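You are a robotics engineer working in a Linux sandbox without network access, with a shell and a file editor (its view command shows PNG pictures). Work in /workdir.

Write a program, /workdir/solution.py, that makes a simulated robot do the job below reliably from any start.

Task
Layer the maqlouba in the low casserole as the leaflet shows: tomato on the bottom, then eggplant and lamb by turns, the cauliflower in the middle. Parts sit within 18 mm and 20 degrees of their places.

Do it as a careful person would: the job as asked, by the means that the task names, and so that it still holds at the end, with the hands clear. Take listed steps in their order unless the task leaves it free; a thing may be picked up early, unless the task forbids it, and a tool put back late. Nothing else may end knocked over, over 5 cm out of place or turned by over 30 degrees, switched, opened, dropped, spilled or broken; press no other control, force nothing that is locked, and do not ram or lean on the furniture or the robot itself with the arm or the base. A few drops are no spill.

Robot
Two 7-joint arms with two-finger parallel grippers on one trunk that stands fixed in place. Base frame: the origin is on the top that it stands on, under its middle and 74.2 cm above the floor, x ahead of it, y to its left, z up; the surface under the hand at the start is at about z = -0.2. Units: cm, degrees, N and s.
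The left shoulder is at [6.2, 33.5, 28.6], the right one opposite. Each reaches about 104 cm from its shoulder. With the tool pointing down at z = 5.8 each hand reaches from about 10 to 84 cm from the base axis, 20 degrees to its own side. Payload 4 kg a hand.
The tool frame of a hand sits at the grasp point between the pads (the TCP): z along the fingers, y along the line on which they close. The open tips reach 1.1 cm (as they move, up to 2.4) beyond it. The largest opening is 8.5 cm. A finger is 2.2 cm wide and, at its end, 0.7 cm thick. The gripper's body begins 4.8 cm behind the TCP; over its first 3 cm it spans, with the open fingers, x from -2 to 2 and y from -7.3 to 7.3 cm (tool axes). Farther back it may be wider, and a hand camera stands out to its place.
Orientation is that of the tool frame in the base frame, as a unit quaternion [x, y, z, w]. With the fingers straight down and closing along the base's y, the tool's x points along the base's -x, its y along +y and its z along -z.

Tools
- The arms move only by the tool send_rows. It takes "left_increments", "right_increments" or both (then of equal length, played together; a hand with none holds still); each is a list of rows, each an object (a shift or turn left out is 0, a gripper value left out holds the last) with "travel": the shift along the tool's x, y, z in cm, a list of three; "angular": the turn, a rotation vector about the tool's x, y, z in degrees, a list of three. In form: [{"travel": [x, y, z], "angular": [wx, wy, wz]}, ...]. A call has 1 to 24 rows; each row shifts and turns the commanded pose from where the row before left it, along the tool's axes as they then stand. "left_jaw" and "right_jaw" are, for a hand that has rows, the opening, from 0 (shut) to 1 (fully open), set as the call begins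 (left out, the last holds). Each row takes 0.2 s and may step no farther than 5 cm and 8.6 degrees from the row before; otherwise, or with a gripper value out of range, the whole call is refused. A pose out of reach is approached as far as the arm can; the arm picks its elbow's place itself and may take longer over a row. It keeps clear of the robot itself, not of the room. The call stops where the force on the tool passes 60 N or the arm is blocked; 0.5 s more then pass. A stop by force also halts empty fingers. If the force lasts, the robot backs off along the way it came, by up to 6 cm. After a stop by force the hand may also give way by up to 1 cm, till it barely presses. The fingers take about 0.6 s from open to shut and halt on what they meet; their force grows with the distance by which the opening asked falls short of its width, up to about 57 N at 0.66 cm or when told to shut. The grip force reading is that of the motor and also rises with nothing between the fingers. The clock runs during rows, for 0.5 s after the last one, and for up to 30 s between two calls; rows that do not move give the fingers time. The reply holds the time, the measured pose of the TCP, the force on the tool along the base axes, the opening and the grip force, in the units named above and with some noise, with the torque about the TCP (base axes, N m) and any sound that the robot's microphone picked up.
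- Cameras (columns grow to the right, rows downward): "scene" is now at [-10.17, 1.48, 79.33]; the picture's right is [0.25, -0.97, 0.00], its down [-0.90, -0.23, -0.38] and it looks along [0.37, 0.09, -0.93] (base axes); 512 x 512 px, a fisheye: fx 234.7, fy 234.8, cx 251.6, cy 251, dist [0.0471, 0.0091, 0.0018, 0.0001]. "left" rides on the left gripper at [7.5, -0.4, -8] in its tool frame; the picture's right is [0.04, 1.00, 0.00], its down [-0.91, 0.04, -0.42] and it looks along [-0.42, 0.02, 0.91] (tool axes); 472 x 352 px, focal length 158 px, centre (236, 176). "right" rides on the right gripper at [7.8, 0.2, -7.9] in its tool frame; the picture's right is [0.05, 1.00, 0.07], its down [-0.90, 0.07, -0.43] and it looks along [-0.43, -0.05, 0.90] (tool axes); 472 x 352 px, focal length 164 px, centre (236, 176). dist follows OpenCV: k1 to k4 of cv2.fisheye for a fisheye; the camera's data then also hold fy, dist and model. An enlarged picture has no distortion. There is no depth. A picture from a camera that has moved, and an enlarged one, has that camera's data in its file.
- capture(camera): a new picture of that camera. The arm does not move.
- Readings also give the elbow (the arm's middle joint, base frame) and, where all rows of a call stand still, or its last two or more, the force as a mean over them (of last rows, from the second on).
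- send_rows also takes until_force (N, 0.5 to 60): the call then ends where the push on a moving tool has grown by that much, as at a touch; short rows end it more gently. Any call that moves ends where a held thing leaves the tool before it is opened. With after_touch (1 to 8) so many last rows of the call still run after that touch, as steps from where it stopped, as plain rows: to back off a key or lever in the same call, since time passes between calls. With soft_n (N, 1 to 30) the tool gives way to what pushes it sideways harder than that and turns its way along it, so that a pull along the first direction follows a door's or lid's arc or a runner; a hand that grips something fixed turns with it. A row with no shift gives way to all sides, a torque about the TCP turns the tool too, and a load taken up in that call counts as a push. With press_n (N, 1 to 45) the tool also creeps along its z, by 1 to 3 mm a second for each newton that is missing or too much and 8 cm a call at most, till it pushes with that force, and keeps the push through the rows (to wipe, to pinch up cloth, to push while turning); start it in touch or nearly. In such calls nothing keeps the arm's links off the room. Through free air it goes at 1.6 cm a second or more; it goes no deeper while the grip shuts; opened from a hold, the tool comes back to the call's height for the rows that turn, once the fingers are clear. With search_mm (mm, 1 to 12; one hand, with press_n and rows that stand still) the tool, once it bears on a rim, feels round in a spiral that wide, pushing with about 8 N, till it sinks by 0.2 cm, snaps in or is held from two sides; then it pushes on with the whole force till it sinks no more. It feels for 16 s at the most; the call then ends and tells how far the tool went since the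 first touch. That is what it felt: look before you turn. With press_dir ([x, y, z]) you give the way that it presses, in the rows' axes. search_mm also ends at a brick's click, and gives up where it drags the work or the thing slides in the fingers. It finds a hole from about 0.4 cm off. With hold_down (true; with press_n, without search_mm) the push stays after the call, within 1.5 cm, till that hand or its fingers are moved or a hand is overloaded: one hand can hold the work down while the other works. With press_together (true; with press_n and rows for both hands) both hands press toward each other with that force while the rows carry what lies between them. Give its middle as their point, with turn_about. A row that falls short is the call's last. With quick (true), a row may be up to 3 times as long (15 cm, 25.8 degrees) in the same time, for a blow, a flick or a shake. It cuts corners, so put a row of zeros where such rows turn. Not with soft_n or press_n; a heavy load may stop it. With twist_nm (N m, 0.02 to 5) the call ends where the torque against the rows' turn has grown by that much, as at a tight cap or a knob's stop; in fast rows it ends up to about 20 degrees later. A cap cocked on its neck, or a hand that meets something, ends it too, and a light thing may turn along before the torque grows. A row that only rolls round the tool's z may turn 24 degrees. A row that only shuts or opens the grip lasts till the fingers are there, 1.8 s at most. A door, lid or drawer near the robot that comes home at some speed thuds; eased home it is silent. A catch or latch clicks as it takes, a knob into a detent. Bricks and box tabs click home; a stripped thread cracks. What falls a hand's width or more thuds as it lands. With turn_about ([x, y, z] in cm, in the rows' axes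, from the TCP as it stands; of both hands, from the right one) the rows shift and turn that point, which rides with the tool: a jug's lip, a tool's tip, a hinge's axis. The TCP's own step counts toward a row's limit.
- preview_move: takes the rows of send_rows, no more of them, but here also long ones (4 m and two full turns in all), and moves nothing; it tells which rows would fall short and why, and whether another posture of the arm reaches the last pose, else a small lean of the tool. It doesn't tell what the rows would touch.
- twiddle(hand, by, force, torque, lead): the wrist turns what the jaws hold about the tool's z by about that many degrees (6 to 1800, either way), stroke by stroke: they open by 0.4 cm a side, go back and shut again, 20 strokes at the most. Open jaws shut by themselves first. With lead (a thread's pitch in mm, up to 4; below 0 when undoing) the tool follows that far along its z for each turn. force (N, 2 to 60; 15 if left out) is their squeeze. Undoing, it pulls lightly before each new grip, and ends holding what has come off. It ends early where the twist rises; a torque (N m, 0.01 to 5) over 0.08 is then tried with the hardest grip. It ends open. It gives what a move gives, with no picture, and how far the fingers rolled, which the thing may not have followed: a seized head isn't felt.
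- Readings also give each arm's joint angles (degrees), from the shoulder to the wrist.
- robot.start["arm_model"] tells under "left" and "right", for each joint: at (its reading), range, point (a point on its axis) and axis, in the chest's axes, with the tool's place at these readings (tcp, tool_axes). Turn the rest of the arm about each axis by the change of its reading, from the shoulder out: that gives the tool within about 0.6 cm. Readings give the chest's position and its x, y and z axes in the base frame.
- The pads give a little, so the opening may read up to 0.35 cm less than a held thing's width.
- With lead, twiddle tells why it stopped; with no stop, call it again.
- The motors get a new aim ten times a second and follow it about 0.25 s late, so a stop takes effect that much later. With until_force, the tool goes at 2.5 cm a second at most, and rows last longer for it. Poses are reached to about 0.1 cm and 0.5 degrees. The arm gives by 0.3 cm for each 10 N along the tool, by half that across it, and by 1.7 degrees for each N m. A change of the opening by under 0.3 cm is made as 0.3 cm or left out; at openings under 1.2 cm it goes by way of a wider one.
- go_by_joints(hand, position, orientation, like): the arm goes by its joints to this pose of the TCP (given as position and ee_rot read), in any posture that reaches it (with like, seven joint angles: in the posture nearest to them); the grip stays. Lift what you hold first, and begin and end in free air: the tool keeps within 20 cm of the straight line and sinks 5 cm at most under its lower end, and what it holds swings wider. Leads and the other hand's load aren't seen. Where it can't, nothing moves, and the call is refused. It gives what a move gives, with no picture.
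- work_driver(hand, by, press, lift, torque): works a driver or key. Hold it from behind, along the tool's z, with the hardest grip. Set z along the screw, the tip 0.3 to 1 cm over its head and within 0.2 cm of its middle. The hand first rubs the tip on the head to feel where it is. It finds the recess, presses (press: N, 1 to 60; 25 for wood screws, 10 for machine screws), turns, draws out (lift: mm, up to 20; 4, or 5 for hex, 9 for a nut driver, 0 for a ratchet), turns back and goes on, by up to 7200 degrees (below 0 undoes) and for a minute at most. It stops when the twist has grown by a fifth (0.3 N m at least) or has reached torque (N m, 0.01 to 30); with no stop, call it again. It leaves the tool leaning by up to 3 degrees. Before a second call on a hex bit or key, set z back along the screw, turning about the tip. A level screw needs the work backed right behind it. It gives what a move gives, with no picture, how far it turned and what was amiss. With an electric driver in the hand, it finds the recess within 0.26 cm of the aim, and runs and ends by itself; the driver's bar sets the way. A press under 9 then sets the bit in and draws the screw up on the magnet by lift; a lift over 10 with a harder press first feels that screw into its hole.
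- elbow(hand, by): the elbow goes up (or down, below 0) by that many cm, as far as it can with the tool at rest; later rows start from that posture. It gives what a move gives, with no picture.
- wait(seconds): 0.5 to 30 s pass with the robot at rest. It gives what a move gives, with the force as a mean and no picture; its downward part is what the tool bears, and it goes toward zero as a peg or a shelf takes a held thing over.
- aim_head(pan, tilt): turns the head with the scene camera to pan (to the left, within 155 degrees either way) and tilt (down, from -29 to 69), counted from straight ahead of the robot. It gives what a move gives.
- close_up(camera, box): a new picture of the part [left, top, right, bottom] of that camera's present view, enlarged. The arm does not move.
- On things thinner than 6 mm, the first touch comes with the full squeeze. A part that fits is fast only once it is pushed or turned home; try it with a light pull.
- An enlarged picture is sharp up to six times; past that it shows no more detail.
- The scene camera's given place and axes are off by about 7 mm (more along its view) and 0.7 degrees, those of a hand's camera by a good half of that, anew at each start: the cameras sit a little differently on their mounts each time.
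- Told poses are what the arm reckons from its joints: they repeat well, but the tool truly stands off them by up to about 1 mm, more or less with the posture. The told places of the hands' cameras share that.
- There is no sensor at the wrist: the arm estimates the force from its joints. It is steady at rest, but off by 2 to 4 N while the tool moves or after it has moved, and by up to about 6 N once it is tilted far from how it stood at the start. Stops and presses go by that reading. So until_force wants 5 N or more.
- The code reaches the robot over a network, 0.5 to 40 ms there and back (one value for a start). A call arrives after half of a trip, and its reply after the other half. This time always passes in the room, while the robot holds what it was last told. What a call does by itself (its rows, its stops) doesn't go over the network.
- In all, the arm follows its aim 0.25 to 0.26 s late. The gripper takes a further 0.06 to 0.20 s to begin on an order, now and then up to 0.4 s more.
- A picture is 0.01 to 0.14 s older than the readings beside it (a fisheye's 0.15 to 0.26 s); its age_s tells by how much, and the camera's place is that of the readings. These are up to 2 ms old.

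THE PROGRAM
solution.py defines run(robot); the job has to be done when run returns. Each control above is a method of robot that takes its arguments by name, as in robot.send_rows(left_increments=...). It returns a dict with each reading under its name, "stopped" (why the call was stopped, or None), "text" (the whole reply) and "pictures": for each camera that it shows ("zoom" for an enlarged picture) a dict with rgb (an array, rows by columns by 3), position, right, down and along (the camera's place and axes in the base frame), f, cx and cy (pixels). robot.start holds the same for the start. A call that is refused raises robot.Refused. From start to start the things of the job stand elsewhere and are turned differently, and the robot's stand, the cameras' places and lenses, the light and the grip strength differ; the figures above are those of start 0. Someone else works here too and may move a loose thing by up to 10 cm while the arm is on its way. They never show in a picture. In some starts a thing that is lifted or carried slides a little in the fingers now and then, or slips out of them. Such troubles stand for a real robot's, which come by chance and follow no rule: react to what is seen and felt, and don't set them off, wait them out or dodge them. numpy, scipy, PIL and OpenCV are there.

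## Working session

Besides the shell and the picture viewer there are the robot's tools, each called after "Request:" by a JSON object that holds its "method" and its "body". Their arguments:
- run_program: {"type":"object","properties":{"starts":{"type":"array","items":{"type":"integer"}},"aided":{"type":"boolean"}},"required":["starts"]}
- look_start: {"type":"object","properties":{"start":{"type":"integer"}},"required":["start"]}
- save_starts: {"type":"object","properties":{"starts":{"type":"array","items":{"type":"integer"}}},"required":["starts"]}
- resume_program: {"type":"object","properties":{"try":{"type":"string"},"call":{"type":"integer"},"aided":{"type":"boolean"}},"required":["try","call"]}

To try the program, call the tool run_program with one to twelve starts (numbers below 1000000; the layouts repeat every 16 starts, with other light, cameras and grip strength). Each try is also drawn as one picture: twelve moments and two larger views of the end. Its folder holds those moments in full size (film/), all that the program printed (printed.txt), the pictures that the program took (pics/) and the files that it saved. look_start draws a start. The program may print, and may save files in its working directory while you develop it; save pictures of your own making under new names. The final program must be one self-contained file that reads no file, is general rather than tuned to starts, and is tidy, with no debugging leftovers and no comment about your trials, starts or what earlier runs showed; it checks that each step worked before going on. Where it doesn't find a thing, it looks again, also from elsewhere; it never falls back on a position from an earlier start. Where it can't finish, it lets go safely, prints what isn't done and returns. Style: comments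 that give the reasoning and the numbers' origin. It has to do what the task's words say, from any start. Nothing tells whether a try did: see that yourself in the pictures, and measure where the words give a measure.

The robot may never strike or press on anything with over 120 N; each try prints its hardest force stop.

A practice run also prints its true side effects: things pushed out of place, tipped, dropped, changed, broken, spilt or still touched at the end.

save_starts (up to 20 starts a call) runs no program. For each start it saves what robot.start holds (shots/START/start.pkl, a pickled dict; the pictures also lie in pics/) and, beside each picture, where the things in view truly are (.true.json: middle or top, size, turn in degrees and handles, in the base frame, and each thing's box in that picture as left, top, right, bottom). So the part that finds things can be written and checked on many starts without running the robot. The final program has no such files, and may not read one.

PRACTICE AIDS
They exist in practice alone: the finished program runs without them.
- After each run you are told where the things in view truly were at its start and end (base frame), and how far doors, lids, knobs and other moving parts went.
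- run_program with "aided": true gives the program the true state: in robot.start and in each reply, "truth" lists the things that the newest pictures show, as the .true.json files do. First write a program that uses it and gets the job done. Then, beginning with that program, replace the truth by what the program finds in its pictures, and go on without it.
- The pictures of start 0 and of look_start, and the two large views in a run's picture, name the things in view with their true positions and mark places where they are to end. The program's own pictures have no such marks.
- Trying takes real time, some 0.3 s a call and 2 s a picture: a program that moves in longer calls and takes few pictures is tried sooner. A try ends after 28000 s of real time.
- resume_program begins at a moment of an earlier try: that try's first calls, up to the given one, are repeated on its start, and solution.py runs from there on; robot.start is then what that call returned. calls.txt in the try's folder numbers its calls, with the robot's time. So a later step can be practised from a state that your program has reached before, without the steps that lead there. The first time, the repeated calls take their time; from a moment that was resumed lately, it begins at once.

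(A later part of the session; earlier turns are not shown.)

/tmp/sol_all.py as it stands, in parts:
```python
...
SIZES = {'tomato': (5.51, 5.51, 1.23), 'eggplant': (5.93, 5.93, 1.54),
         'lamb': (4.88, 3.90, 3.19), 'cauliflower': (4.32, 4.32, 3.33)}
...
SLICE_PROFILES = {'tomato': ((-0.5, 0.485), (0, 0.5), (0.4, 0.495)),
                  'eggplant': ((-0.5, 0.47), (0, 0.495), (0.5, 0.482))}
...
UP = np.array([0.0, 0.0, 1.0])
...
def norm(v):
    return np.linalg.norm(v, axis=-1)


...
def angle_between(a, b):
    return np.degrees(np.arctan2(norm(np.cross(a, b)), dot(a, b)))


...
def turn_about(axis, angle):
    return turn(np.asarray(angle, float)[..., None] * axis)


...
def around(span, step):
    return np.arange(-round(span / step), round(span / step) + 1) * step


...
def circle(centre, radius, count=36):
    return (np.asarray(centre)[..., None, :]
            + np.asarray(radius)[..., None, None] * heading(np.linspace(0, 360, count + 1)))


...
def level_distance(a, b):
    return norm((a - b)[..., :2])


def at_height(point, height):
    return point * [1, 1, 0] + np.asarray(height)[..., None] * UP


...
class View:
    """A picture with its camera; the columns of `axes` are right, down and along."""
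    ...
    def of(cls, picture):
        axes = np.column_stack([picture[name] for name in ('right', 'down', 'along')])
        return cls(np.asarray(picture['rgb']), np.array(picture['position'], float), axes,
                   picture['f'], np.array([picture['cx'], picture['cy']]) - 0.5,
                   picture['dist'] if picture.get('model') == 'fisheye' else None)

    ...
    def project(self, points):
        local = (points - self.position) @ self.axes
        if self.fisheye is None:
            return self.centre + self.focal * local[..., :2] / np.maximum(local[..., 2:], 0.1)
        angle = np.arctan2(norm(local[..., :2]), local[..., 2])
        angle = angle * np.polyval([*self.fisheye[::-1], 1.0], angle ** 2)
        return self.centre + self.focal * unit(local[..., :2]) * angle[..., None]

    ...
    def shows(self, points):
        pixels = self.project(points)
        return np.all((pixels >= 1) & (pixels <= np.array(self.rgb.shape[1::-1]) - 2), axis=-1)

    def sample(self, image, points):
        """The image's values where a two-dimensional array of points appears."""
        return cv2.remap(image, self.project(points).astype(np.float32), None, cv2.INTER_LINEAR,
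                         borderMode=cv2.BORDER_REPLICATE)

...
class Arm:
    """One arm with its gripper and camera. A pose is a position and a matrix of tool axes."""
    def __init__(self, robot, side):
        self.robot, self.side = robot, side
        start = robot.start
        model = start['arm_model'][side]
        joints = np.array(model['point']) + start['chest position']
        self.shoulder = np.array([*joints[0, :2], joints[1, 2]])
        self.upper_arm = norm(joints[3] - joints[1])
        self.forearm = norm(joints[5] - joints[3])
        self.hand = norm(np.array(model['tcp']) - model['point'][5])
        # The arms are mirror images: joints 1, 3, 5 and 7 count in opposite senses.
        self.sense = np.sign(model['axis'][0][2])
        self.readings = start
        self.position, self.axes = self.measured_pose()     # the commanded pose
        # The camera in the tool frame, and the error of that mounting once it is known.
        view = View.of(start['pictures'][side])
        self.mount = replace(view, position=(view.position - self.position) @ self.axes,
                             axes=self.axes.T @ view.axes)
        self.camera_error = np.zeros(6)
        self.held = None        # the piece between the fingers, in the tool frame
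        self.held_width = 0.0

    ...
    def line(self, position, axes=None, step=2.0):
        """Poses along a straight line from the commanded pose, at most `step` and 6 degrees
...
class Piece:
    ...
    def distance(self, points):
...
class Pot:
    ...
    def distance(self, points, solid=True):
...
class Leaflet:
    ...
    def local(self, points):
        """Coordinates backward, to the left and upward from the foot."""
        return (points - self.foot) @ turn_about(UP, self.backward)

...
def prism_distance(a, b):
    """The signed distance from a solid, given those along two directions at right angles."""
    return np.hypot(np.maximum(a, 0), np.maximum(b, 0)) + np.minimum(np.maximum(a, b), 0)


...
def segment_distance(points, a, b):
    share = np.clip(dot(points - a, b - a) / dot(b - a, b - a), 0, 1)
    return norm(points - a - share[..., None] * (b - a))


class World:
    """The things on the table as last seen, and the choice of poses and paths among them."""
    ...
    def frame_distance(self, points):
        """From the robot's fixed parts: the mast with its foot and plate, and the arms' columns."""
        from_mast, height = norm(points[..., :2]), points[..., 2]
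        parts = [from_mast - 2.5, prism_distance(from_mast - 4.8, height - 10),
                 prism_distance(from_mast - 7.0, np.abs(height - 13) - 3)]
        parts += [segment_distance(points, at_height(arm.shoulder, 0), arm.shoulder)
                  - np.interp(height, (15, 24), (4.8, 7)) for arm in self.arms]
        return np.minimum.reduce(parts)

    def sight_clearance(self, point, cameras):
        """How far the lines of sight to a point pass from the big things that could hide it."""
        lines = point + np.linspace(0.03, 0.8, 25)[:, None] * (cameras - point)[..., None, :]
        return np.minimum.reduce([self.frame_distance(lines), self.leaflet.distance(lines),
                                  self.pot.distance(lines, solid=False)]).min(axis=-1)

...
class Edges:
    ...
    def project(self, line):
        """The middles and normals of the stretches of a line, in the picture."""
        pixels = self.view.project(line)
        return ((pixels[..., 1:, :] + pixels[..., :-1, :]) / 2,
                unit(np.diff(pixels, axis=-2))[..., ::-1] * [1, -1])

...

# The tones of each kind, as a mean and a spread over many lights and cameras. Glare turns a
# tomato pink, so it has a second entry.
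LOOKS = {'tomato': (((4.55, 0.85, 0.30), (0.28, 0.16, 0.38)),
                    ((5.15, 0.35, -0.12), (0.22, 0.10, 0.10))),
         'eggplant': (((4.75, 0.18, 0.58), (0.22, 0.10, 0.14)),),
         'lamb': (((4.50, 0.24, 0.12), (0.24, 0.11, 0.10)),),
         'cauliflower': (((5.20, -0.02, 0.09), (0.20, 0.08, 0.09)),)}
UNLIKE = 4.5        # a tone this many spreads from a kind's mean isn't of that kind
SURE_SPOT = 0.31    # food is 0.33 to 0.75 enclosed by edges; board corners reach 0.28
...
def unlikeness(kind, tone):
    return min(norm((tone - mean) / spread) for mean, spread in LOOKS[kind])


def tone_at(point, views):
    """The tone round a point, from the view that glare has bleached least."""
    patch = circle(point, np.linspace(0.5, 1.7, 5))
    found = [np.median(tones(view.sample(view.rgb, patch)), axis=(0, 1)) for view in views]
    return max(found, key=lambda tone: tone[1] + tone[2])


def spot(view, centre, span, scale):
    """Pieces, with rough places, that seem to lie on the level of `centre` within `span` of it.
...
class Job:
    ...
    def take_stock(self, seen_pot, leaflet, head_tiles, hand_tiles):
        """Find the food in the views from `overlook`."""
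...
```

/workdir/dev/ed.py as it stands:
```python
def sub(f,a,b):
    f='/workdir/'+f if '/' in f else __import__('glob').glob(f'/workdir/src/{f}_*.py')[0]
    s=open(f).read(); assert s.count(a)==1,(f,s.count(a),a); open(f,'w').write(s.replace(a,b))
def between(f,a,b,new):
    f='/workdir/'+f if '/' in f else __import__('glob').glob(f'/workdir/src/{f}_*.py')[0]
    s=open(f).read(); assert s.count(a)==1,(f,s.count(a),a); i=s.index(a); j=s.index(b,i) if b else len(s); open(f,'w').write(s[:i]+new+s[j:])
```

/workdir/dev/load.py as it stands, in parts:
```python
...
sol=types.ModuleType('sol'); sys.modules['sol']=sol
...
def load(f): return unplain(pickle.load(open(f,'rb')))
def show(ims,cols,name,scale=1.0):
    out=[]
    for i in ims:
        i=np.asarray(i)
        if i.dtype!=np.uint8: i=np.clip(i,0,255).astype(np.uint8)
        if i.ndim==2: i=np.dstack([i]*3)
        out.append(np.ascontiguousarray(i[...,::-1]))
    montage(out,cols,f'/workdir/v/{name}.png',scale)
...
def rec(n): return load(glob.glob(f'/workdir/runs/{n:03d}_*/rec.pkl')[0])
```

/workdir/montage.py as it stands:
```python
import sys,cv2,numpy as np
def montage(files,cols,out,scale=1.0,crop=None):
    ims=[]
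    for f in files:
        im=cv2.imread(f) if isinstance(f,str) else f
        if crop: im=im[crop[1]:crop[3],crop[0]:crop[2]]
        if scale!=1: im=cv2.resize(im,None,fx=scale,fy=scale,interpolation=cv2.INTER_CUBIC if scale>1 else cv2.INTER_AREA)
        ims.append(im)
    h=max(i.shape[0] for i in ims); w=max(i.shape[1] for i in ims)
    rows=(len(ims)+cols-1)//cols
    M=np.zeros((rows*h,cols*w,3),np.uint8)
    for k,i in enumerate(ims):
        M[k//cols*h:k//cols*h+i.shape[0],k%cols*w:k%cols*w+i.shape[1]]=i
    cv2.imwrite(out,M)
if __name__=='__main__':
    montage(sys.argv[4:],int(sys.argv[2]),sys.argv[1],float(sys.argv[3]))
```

Request:
{"method": "save_starts", "body": {"starts": [2040,2041,2042,2043,2044,2045,2046,2047,2048,2049,2050,2051,2052,2053,2054,2055,2056,2057,2058,2059]}}

```text
shots/2040: start.pkl, pics/000_scene.true.json, pics/000_right.true.json, pics/000_left.true.json
shots/2041: start.pkl, pics/000_scene.true.json, pics/000_right.true.json, pics/000_left.true.json
shots/2042: start.pkl, pics/000_scene.true.json, pics/000_right.true.json, pics/000_left.true.json
shots/2043: start.pkl, pics/000_scene.true.json, pics/000_right.true.json, pics/000_left.true.json
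shots/2044: start.pkl, pics/000_scene.true.json, pics/000_right.true.json, pics/000_left.true.json
shots/2045: start.pkl, pics/000_scene.true.json, pics/000_right.true.json, pics/000_left.true.json
shots/2046: start.pkl, pics/000_scene.true.json, pics/000_right.true.json, pics/000_left.true.json
shots/2047: start.pkl, pics/000_scene.true.json, pics/000_right.true.json, pics/000_left.true.json
shots/2048: start.pkl, pics/000_scene.true.json, pics/000_right.true.json, pics/000_left.true.json
shots/2049: start.pkl, pics/000_scene.true.json, pics/000_right.true.json, pics/000_left.true.json
shots/2050: start.pkl, pics/000_scene.true.json, pics/000_right.true.json, pics/000_left.true.json
shots/2051: start.pkl, pics/000_scene.true.json, pics/000_right.true.json, pics/000_left.true.json
shots/2052: start.pkl, pics/000_scene.true.json, pics/000_right.true.json, pics/000_left.true.json
shots/2053: start.pkl, pics/000_scene.true.json, pics/000_right.true.json, pics/000_left.true.json
shots/2054: start.pkl, pics/000_scene.true.json, pics/000_right.true.json, pics/000_left.true.json
shots/2055: start.pkl, pics/000_scene.true.json, pics/000_right.true.json, pics/000_left.true.json
shots/2056: start.pkl, pics/000_scene.true.json, pics/000_right.true.json, pics/000_left.true.json
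shots/2057: start.pkl, pics/000_scene.true.json, pics/000_right.true.json, pics/000_left.true.json
shots/2058: start.pkl, pics/000_scene.true.json, pics/000_right.true.json, pics/000_left.true.json
shots/2059: start.pkl, pics/000_scene.true.json, pics/000_right.true.json, pics/000_left.true.json
```

Request:
{"method": "save_starts", "body": {"starts": [2060,2061,2062,2063,2064,2065,2066,2067,2068,2069,2070,2071,2072,2073,2074,2075,2076,2077,2078,2079]}}

```text
shots/2060: start.pkl, pics/000_scene.true.json, pics/000_right.true.json, pics/000_left.true.json
shots/2061: start.pkl, pics/000_scene.true.json, pics/000_right.true.json, pics/000_left.true.json
shots/2062: start.pkl, pics/000_scene.true.json, pics/000_right.true.json, pics/000_left.true.json
shots/2063: start.pkl, pics/000_scene.true.json, pics/000_right.true.json, pics/000_left.true.json
shots/2064: start.pkl, pics/000_scene.true.json, pics/000_right.true.json, pics/000_left.true.json
shots/2065: start.pkl, pics/000_scene.true.json, pics/000_right.true.json, pics/000_left.true.json
shots/2066: start.pkl, pics/000_scene.true.json, pics/000_right.true.json, pics/000_left.true.json
shots/2067: start.pkl, pics/000_scene.true.json, pics/000_right.true.json, pics/000_left.true.json
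shots/2068: start.pkl, pics/000_scene.true.json, pics/000_right.true.json, pics/000_left.true.json
shots/2069: start.pkl, pics/000_scene.true.json, pics/000_right.true.json, pics/000_left.true.json
shots/2070: start.pkl, pics/000_scene.true.json, pics/000_right.true.json, pics/000_left.true.json
shots/2071: start.pkl, pics/000_scene.true.json, pics/000_right.true.json, pics/000_left.true.json
shots/2072: start.pkl, pics/000_scene.true.json, pics/000_right.true.json, pics/000_left.true.json
shots/2073: start.pkl, pics/000_scene.true.json, pics/000_right.true.json, pics/000_left.true.json
shots/2074: start.pkl, pics/000_scene.true.json, pics/000_right.true.json, pics/000_left.true.json
shots/2075: start.pkl, pics/000_scene.true.json, pics/000_right.true.json, pics/000_left.true.json
shots/2076: start.pkl, pics/000_scene.true.json, pics/000_right.true.json, pics/000_left.true.json
shots/2077: start.pkl, pics/000_scene.true.json, pics/000_right.true.json, pics/000_left.true.json
shots/2078: start.pkl, pics/000_scene.true.json, pics/000_right.true.json, pics/000_left.true.json
shots/2079: start.pkl, pics/000_scene.true.json, pics/000_right.true.json, pics/000_left.true.json
```

```bash
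cd /workdir && head -c 500 shots/2000/pics/000_left.true.json; cat > dev/col2.py <<'EOF'
import sys,json; sys.path.insert(0,'dev')
from load import *
K=list(SIZES); D=[]; P=[]; POS=[]
def add(view,t,src,start):
    k=t['name'].split()[0]
    if k not in K or t.get('tilt',0)>10 or 'centre' not in t: return
    c=np.array(t['centre'])+t['size'][2]*(.5 if k in SLICE_PROFILES else .25)*UP
    if not view.shows(circle(c,3)).all() or angle_between(view.position-c,UP)>55: return
    if not [s for s in spot0(view,c,5) if level_distance(s,c)<1.3+(src==0)*1.5]: return
    if src==0: c=min(spot0(view,c,5),key=lambda s:norm(s-c))
    D.append([K.index(k),src,start,*tone_at(c,[view])])
    x,y=np.meshgrid(around(3.6,.15),around(3.6,.15)); P.append(view.sample(view.rgb,c+np.stack([x,y,0*x],-1)))
sol.UNLIKE=99
def spot0(view,c,span): return [p.centre for p in spot(view,c,span+3,1) if p.score>.25]
for d in sorted(glob.glob('shots/*')):
    s=pickle.load(open(d+'/start.pkl','rb'))
    for cam in ('scene','left','right'):
        T=json.load(open(f'{d}/pics/000_{cam}.true.json')); T=T['things'] if isinstance(T,dict) and 'things' in T else T
        for t in T: add(View.of(s['pictures'][cam]),t,cam!='scene',int(d[6:]))
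for f in sorted(glob.glob('runs/02[25]_*/rec.pkl')):
    for r in load(f):
        if r[0] in('inspect','review'):
            for view in r[1][0 if r[0]=='inspect' else 1]:
                for t in r[2]:
                    c=np.array(t.get('centre',[0,0,0]))
                    if r[0]=='inspect' and level_distance(c,r[1][1].centre)<9 or r[0]=='review' and t['name'][0]!='t': add(view,t,2+(r[0]=='review'),int(f.split('start')[1].split('/')[0]))
pickle.dump((np.array(D),np.array(P)),open('dev/col2.pkl','wb')); print(len(D))
EOF
time python dev/col2.py
```

```text
{"time_s": 0.0, "things": [{"name": "low casserole", "centre": [34.5, -5.5, 4.0], "size": [24.7, 31.7, 8.4], "yaw": -87.0, "tilt": 0, "foot_top_z": [-0.2, 8.2], "box": [51, 0, 205, 166]}, {"name": "tomato slice", "centre": [59.4, -31.8, 0.4], "size": [5.5, 5.5, 1.2], "yaw": -49.0, "tilt": 0, "foot_top_z": [-0.2, 1.0], "box": [80, 183, 96, 200]}, {"name": "tomato slice", "centre": [21.8, -42.0, 1.5], "size": [5.5, 5.5, 1.2], "yaw": 49.0, "tilt": 0, "foot_top_z": [0.9, 2.1]}, {"name": "tomato slic3970
real	1m18.712s
user	1m11.447s
sys	0m8.285s
```

```bash
cd /workdir && cat > /tmp/a.py <<'EOF'
import sys; sys.path.insert(0,'dev')
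from load import *
D,P=pickle.load(open('dev/col2.pkl','rb'))
C=[(255,0,0),(200,160,0),(0,0,0),(0,120,255)]
def plot(x,y,xr,yr):
    im=np.full((500,600,3),255,np.uint8)
    f=lambda a,b:(int((a-xr[0])/(xr[1]-xr[0])*600),int(500-(b-yr[0])/(yr[1]-yr[0])*500))
    for t in np.arange(-2,6,.25):
        cv2.line(im,f(t,yr[0]),f(t,yr[1]),(225,225,225)); cv2.line(im,f(xr[0],t),f(xr[1],t),(225,225,225))
        cv2.putText(im,f'{t}',f(t,yr[0]+.02),0,.35,(0,0,0)); cv2.putText(im,f'{t}',f(xr[0],t),0,.35,(0,0,0))
    for a,b,k,s in zip(x,y,D[:,0],D[:,1]): cv2.circle(im,f(a,b),2,C[int(k)],-1 if s else 1)
    return im
show([plot(D[:,4],D[:,5],(-.3,1.5),(-.5,1.6)),plot(D[:,4]+D[:,5],D[:,3],(-.4,2.6),(3.4,5.7))],2,'a')
print([[int(((D[:,0]==k)&(D[:,1]==s)).sum()) for s in range(4)] for k in range(4)])
EOF
python /tmp/a.py
```

```text
[[573, 682, 295, 0], [269, 268, 103, 595], [294, 203, 139, 277], [101, 94, 51, 26]]
```

View /workdir/v/a.png

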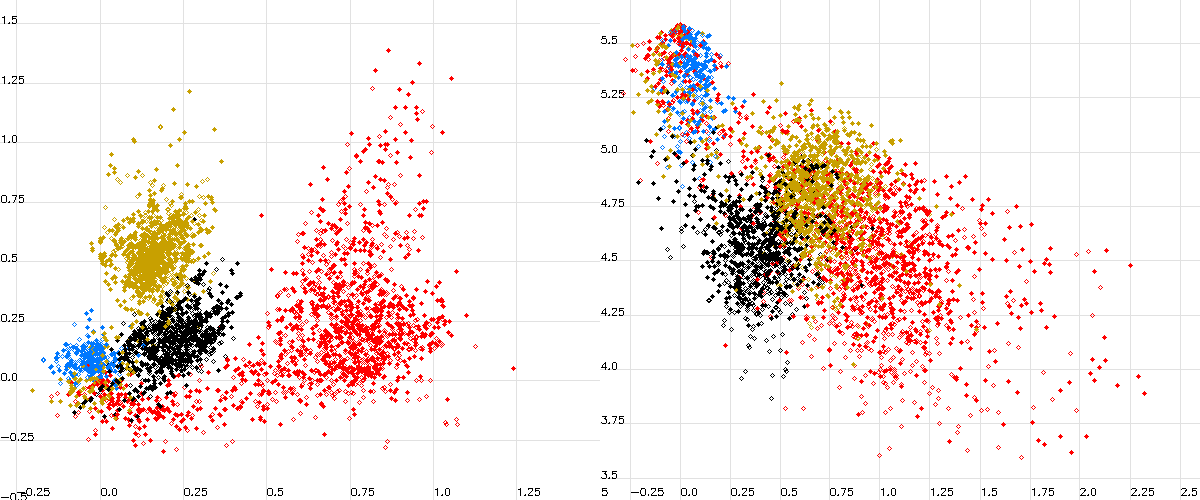

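```bash
cd /workdir && cat > /tmp/a.py <<'EOF'
import sys; sys.path.insert(0,'dev')
from load import *
D,P=pickle.load(open('dev/col2.pkl','rb')); K=list(SIZES)
def ev():
    U=np.array([[unlikeness(k,t) for k in K] for t in D[:,3:]])
    for i,k in enumerate(K):
        m=D[:,0]==i; g=m&~((D[:,3]>4.9)&(D[:,4]+D[:,5]<.35)&(i<2))
        print(k[:4],np.bincount(U[m].argmin(1),minlength=4),np.percentile(U[g,i],(50,90,99,100)),'others<4.5',[int((U[g,j]<4.5).sum()) for j in range(4)])
ev()
sol.LOOKS.update({'tomato': (((4.50, 0.77, 0.20), (0.25, 0.13, 0.18)), ((4.10, 0.80, 0.75), (0.25, 0.12, 0.28)), ((5.10, 0.35, -0.10), (0.20, 0.11, 0.08))),
 'eggplant': (((4.82, 0.16, 0.52), (0.20, 0.08, 0.11)), ((4.40, 0.18, 0.90), (0.25, 0.10, 0.18))),
 'lamb': (((4.55, 0.24, 0.17), (0.20, 0.08, 0.10)), ((4.75, 0.06, 0.0), (0.16, 0.07, 0.08))),
 'cauliflower': (((5.30, -0.03, 0.09), (0.20, 0.07, 0.08)),)})
ev()
for i in range(4): m=D[:,0]==i; print(np.median(D[m,3:],0),np.diff(np.percentile(D[m,3:],(16,84),axis=0),axis=0)/2, D[m,3].min())
EOF
python /tmp/a.py
cat > /tmp/b.py <<'EOF'
import sys,time; sys.path.insert(0,'dev')
from load import *
r=[r for r in load('runs/025_start7/rec.pkl') if r[0]=='stock'][1]
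seen,leaf,head,hand=r[1]; pot=r[2]; c=np.array([38.9,10.6,0.3]); ims=[]
for v,m in head:
    v=replace(v,position=v.position+pot.rim-seen.rim)
    if v.shows(c):
        im=v.rgb.copy(); cv2.circle(im,tuple(v.project(c).astype(int)),30,(0,255,0),1); ims.append(im)
        print([(s.kind,s.centre,s.score,pot.distance(s.centre)) for s in spot(v,at_height(m,pot.table+2),25,1) if level_distance(s.centre,c)<5])
show(ims[:2],2,'a')
EOF
python /tmp/b.py
```

```text
toma [1421    0   28  101] [1.41 2.4  3.5  4.33] others<4.5 [1331, 41, 356, 5]
eggp [   3 1114   15  103] [1.25 2.18 3.39 5.28] others<4.5 [572, 1132, 582, 116]
lamb [ 12  50 827  24] [1.37 2.51 3.81 5.62] others<4.5 [838, 872, 912, 375]
caul [  0   0   0 272] [1.15 1.82 2.16 2.31] others<4.5 [139, 62, 171, 272]
toma [1446    0   12   92] [1.56 2.38 3.14 4.03] others<4.5 [1331, 3, 135, 2]
eggp [   3 1110   35   87] [1.39 2.19 3.11 5.67] others<4.5 [69, 1133, 716, 42]
lamb [ 10  24 875   4] [1.39 2.29 3.38 5.12] others<4.5 [736, 784, 912, 180]
caul [  0   0   2 270] [1.1  1.76 2.43 2.58] others<4.5 [146, 27, 179, 272]
[4.56 0.73 0.17] [[0.39 0.22 0.25]] 3.596796751022339
[4.84 0.15 0.52] [[0.2  0.07 0.13]] 4.022423267364502
[4.56 0.22 0.17] [[0.18 0.09 0.1 ]] 3.867710828781128
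[ 5.35 -0.02  0.09] [[0.16 0.04 0.05]] 4.841135025024414
[]
[('eggplant', array([39.36, 10.34,  1.29]), 0.7064798474311829, np.float64(9.277974917676724))]
[('eggplant', array([39.49, 10.5 ,  1.29]), 0.5444555282592773, np.float64(9.47872536915464))]
```

View /workdir/v/a.png

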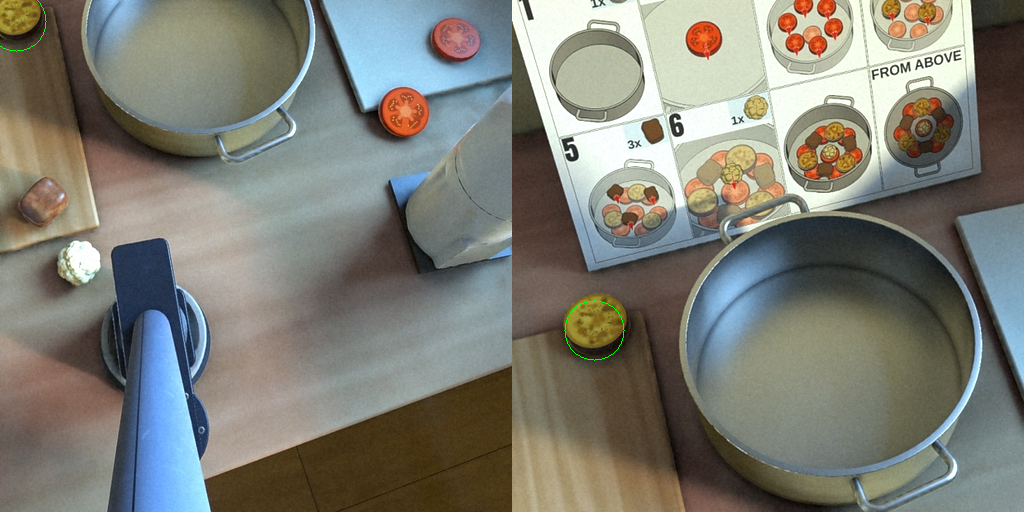

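```bash
cd /workdir && cat >> /tmp/b.py <<'EOF'
print(seen,pot,leaf)
class A: pass
arms=[A(),A()]
s=pickle.load(open('shots/7/start.pkl','rb'))
class Rb: start=s
arms=[Arm(Rb,x) for x in('left','right')]
w=World(arms,pot,replace(leaf,foot=leaf.foot+pot.rim-seen.rim)); p=np.array([39.36,10.34,1.29])
print(w.sight_clearance(p,v.position),w.leaflet.distance(p),w.leaflet.local(p),v.position)
EOF
python /tmp/b.py; grep stock runs/025_start7/log.txt | cut -c1-600
```

```text
[]
[('eggplant', array([39.36, 10.34,  1.29]), 0.7064798474311829, np.float64(9.277974917676724))]
[('eggplant', array([39.49, 10.5 ,  1.29]), 0.5444555282592773, np.float64(9.47872536915464))]
Pot(rim=array([30.1 , -9.2 ,  8.05]), scale=np.float64(1.0170588235294118), far_handle=0) Pot(rim=array([ 30.38, -10.09,   7.92]), scale=np.float64(1.0226904394514176), far_handle=np.float64(14.75)) Leaflet(foot=array([49.45, -8.9 , -0.52]), backward=np.int64(8))
-1.5550610974251744 7.5460146794454195 [-7.47 21.38  1.95] [-8.76 -2.11 80.1 ]
stock Leaflet(foot=array([49.45, -8.9 , -0.52]), backward=np.int64(8)) [-47.69  55.53] t(16,20)76 t(5,-48)73 t(26,-41)73 e(8,22)73 t(44,-38)72 e(39,11)71 t(28,-58)70 t(53,-40)70 t(43,-49)69 t(19,-31)65 c(9,7)45 l(41,23)39 l(16,10)39 l(28,24)37 l(9,10)36 l(-8,-49)32 l(15,13)25 c(32,29)24 c(14,-9)23 c(18,-36)23 c(16,-14)21 c(19,15)20
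stock Leaflet(foot=array([49.73, -9.8 , -0.66]), backward=np.int64(8)) [-47.69  55.53] t(16,20)75 t(5,-48)74 t(26,-41)74 e(8,22)73 t(45,-39)72 t(29,-59)70 t(53,-41)70 t(43,-50)70 t(19,-32)65 c(9,6)45 l(41,22)39 l(16,9)38 l(29,23)37 l(9,10)36 l(-8,-50)32 l(15,13)25 c(32,28)24 c(14,-9)24 c(16,-14)21 c(18,-37)21 e(-19,28)20 c(19,15)20
stock Leaflet(foot=array([49.01, -9.34, -0.66]), backward=np.int64(6)) [-47.69  55.53] c(9,6)46 l(28,23)37 l(41,22)37 l(16,9)37 l(9,9)35 c(31,28)26 c(14,-9)23 t(45,-15)23 c(28,-40)22 l(0,52)21 c(18,14)21 c(16,-14)20 c(51,-21)20 e(63,34)20
cpu {'__init__': 4, 'take_stock': 3, 'calibrate': 4, 'refine': 12, 'inspect': 38, 'plan_release': 3, 'plan_grasp': 2, 'find_in_hand': 1, 'recognise': 6} 67 real 670
```

```bash
cd /workdir && cat > /tmp/a.py <<'EOF'
import sys,json; sys.path.insert(0,'dev')
from load import *
ims=[]
for n in range(16):
    T={}
    for m in (n,2000+n,2016+n):
      for cam in ('scene','left','right'):
        for t in json.load(open(f'shots/{m}/pics/000_{cam}.true.json'))['things']:
            if 'centre' in t: T[t['name'],tuple(t['centre'][:2])]=t
    L=[t for t in T.values() if t['name']=='leaflet']; ax=turn_about(UP,L[0]['yaw']+90)
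    C=np.array([t['centre'] for t in T.values() if t['name'].split()[0] in SIZES])
    print(n,len(C),'yaw',L[0]['yaw']+90,'back',(C@ax)[:,0].min().round(),(C@ax)[:,0].max().round(),'leaf',(L[0]['centre']@ax)[0].round(),'x',C[:,0].min(),sorted({t['name'] for t in T.values() if t['name'].split()[0] not in SIZES}-{'leaflet','low casserole','white cutting board','small serving board'}))
for n in (0,7,2005):
    s=pickle.load(open(f'shots/{n}/start.pkl','rb')); v=View.of(s['pictures']['scene']); im=v.rgb.copy(); print(v.position,s['head pan, tilt'])
    for q in v.project(np.linspace([0,0,10],[-16,0,75],14)): cv2.circle(im,tuple(q.astype(int)),2,(0,255,0),-1)
    ims.append(im[200:,130:380])
show(ims,3,'a')
EOF
python /tmp/a.py
```

```text
0 14 yaw 3.0 back 10.0 58.0 leaf 61.0 x 10.0 []Traceback (most recent call last):
  File "/tmp/a.py", line 10, in <module>
    L=[t for t in T.values() if t['name']=='leaflet']; ax=turn_about(UP,L[0]['yaw']+90)
                                                                        ~^^^
IndexError: list index out of range
```

View /workdir/v/a.png

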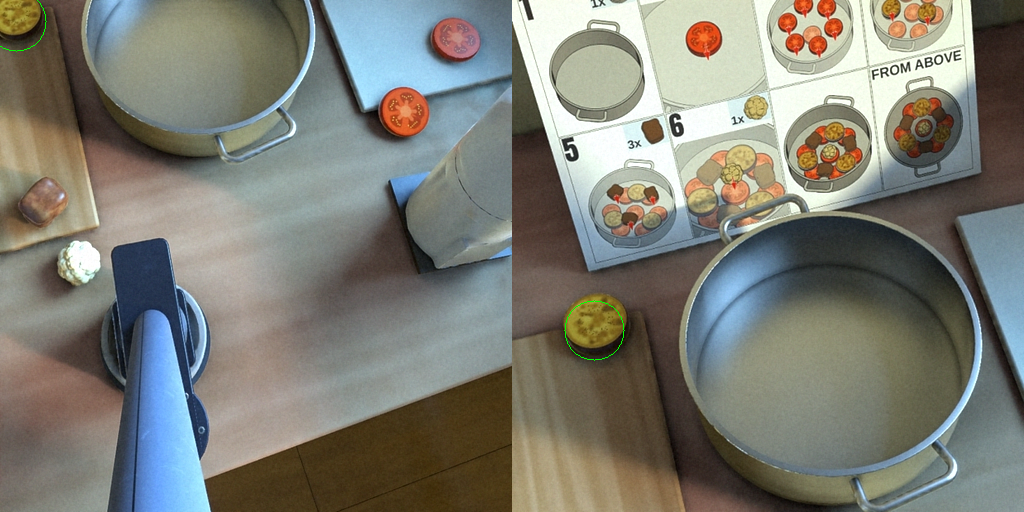

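```bash
cd /workdir && sed -i "s/L=\[t for t in T.values() if t\['name'\]=='leaflet'\];/L=[t for t in T.values() if t['name']=='leaflet'] or [t for t in T.values() if t['name']=='low casserole'];/" /tmp/a.py && python /tmp/a.py
```

```text
0 14 yaw 3.0 back 10.0 58.0 leaf 61.0 x 10.0 []
1 14 yaw -1.0 back 16.0 53.0 leaf 40.0 x 15.1 []
2 14 yaw -1.0 back 10.0 55.0 leaf 62.0 x 9.6 []
3 18 yaw 6.0 back 14.0 51.0 leaf 63.0 x 15.6 []
4 15 yaw -1.0 back 7.0 42.0 leaf 57.0 x 6.1 []
5 15 yaw -6.0 back 14.0 49.0 leaf 62.0 x 11.3 []
6 15 yaw 8.0 back 11.0 52.0 leaf 61.0 x 14.4 []
7 19 yaw 7.0 back -2.0 49.0 leaf 57.0 x 4.4 []
8 15 yaw -6.0 back 14.0 54.0 leaf 36.0 x 13.8 []
9 17 yaw 1.0 back -0.0 44.0 leaf 56.0 x 0.5 []
10 14 yaw 45.0 back -11.0 33.0 leaf 44.0 x 8.6 []
11 19 yaw 4.0 back 6.0 52.0 leaf 63.0 x 9.2 []
12 14 yaw 7.0 back 15.0 58.0 leaf 60.0 x 13.1 []
13 18 yaw -2.0 back 11.0 48.0 leaf 61.0 x 10.1 []
14 14 yaw -3.0 back 15.0 54.0 leaf 64.0 x 14.6 []
15 14 yaw 2.0 back 6.0 52.0 leaf 63.0 x 6.4 []
[-10.17   1.48  79.33] [14.3, 67.9]
[-9.33  0.84 79.91] [7.1, 62.7]
[-10.96  -3.55  79.45] [-35.2, 66.8]
```

View /workdir/v/a.png

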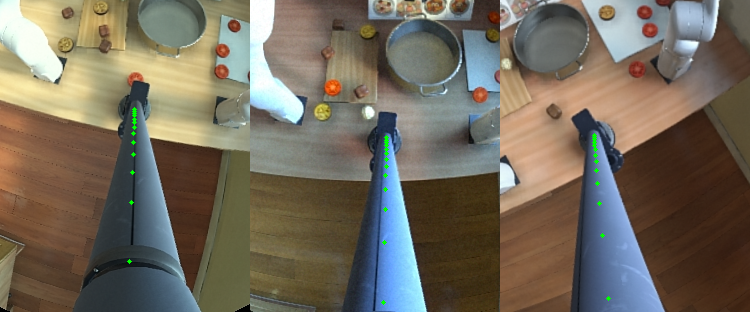

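```bash
cd /workdir && python - <<'EOF'
import sys; sys.path.insert(0,'dev')
from ed import *
between('e',"# The tones of each kind","UNLIKE = 4.5",'''# The tones of each kind, as means and spreads over many lights and cameras. After the usual tone
# come the deep one that slices have in shade and the pale one that they and lamb have in glare.
LOOKS = {'tomato': (((4.50, 0.77, 0.20), (0.25, 0.13, 0.18)),
                    ((4.10, 0.80, 0.75), (0.25, 0.12, 0.28)),
                    ((5.10, 0.35, -0.10), (0.20, 0.11, 0.08))),
         'eggplant': (((4.82, 0.16, 0.52), (0.20, 0.08, 0.11)),
                      ((4.40, 0.18, 0.90), (0.25, 0.10, 0.18))),
         'lamb': (((4.55, 0.24, 0.17), (0.20, 0.08, 0.10)),
                  ((4.75, 0.06, 0.00), (0.16, 0.07, 0.08))),
         'cauliflower': (((5.28, -0.03, 0.09), (0.20, 0.07, 0.08)),)}
''')
sub('c',"""        parts = [from_mast - 2.5, prism_distance(from_mast - 4.8, height - 10),
""","""        parts = [segment_distance(points, 10 * UP, np.array([-16, 0, 75])) - 2.5,
                 prism_distance(from_mast - 4.8, height - 10),
""")
sub('c','''"""From the robot's fixed parts: the mast with its foot and plate, and the arms' columns."""''','''"""From the robot's fixed parts: the mast, which leans back to the head, its foot and its
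        plate, and the arms' columns."""''')
EOF
cat > dev/t_stock.py <<'EOF'
import sys,json; sys.path.insert(0,'dev')
from load import *
for f in sorted(glob.glob(f'runs/{sys.argv[1]}_*/rec.pkl')):
    n=int(f.split('start')[1].split('/')[0]); R=[r for r in load(f) if r[0]=='stock']
    if len(R)<2: continue
    r=R[1]; seen,leaf,head,hand=r[1]; pot=r[2]; m=n%16
    class Rb: start=pickle.load(open(f'shots/{m}/start.pkl','rb'))
    j=Job(Rb); j.world=World(j.arms,pot,leaf); j.take_stock(seen,leaf,head,hand); w=j.world
    T={(t['name'],tuple(t['centre'])):t for cam in ('scene','left','right') for t in json.load(open(f'shots/{m}/pics/000_{cam}.true.json'))['things'] if t['name'].split()[0] in SIZES}.values()
    C=np.array([t['centre'] for t in T]); L=w.leaflet.local(C)[:,1]
    o=f'{n} free {np.round(w.free)} true {L.min():.0f} {L.max():.0f} junk '
    for p in w.outside:
        if level_distance(C,p.centre).min()>3 and p.score>.28: o+=f'{p.kind[0]}({p.centre[0]:.0f},{p.centre[1]:.0f}){p.score*100:.0f}/u{unlikeness(p.kind,p.tone):.1f} '
    o+='| weak '
    for t in T:
        p=min(w.outside,key=lambda p:level_distance(p.centre,np.array(t['centre'])))
        if level_distance(p.centre,np.array(t['centre']))>3: o+=f"MISSED {t['name'][0]}{t['centre']} "
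        elif p.score<.33 or p.kind[0]!=t['name'][0]: o+=f"{t['name'][0]}>{p.kind[0]}{p.score*100:.0f} "
    print(o,'n',len(w.outside))
EOF
python dev/t_stock.py '02[0-5]'
```

```text
0 free [-39.  48.] true -39 40 junk | weak  n 20
1 free [-47.  68.] true -48 40 junk | weak  n 18
10 free [-47.  70.] true -48 36 junk c(9,34)30/u4.3 l(0,6)30/u3.9 | weak t>c55 t>c55  n 21
4 free [-44.  57.] true -44 40 junk t(8,-53)71/u0.4 | weak l>e37  n 20
5 free [-49.  39.] true -43 38 junk t(14,-50)64/u1.5 l(56,7)29/u0.9 l(20,9)29/u1.6 l(-12,-24)29/u1.6 | weak  n 23
9 free [-40.  66.] true -40 41 junk | weak l>t38  n 21
11 free [-48.  70.] true -49 39 junk c(24,-31)31/u1.1 e(4,-26)29/u3.1 l(-1,7)29/u3.7 l(51,-28)28/u3.8 | weak t>c65  n 21
12 free [-46.  46.] true -46 39 junk c(21,21)30/u1.9 | weak  n 21
13 free [-45.  56.] true -45 38 junk t(12,-48)72/u1.5 t(-11,22)31/u3.3 | weak  n 30
14 free [-53.  37.] true -47 37 junk | weak  n 21
15 free [-44.  44.] true -46 34 junk c(17,10)32/u2.2 | weak  n 21
2 free [-43.  50.] true -42 39 junk | weak  n 19
29 free [-45.  54.] true -45 38 junk t(12,-48)72/u1.3 | weak  n 21
3 free [-40.  57.] true -40 45 junk | weak l>e42 l>e31  n 20
6 free [-41.  46.] true -41 43 junk | weak  n 18
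7 free [-47.  56.] true -48 37 junk l(9,10)36/u2.5 l(-8,-50)32/u2.7 | weak  n 23
8 free [-45.  53.] true -46 41 junk l(-2,-45)29/u0.5 | weak l>l30  n 19
```

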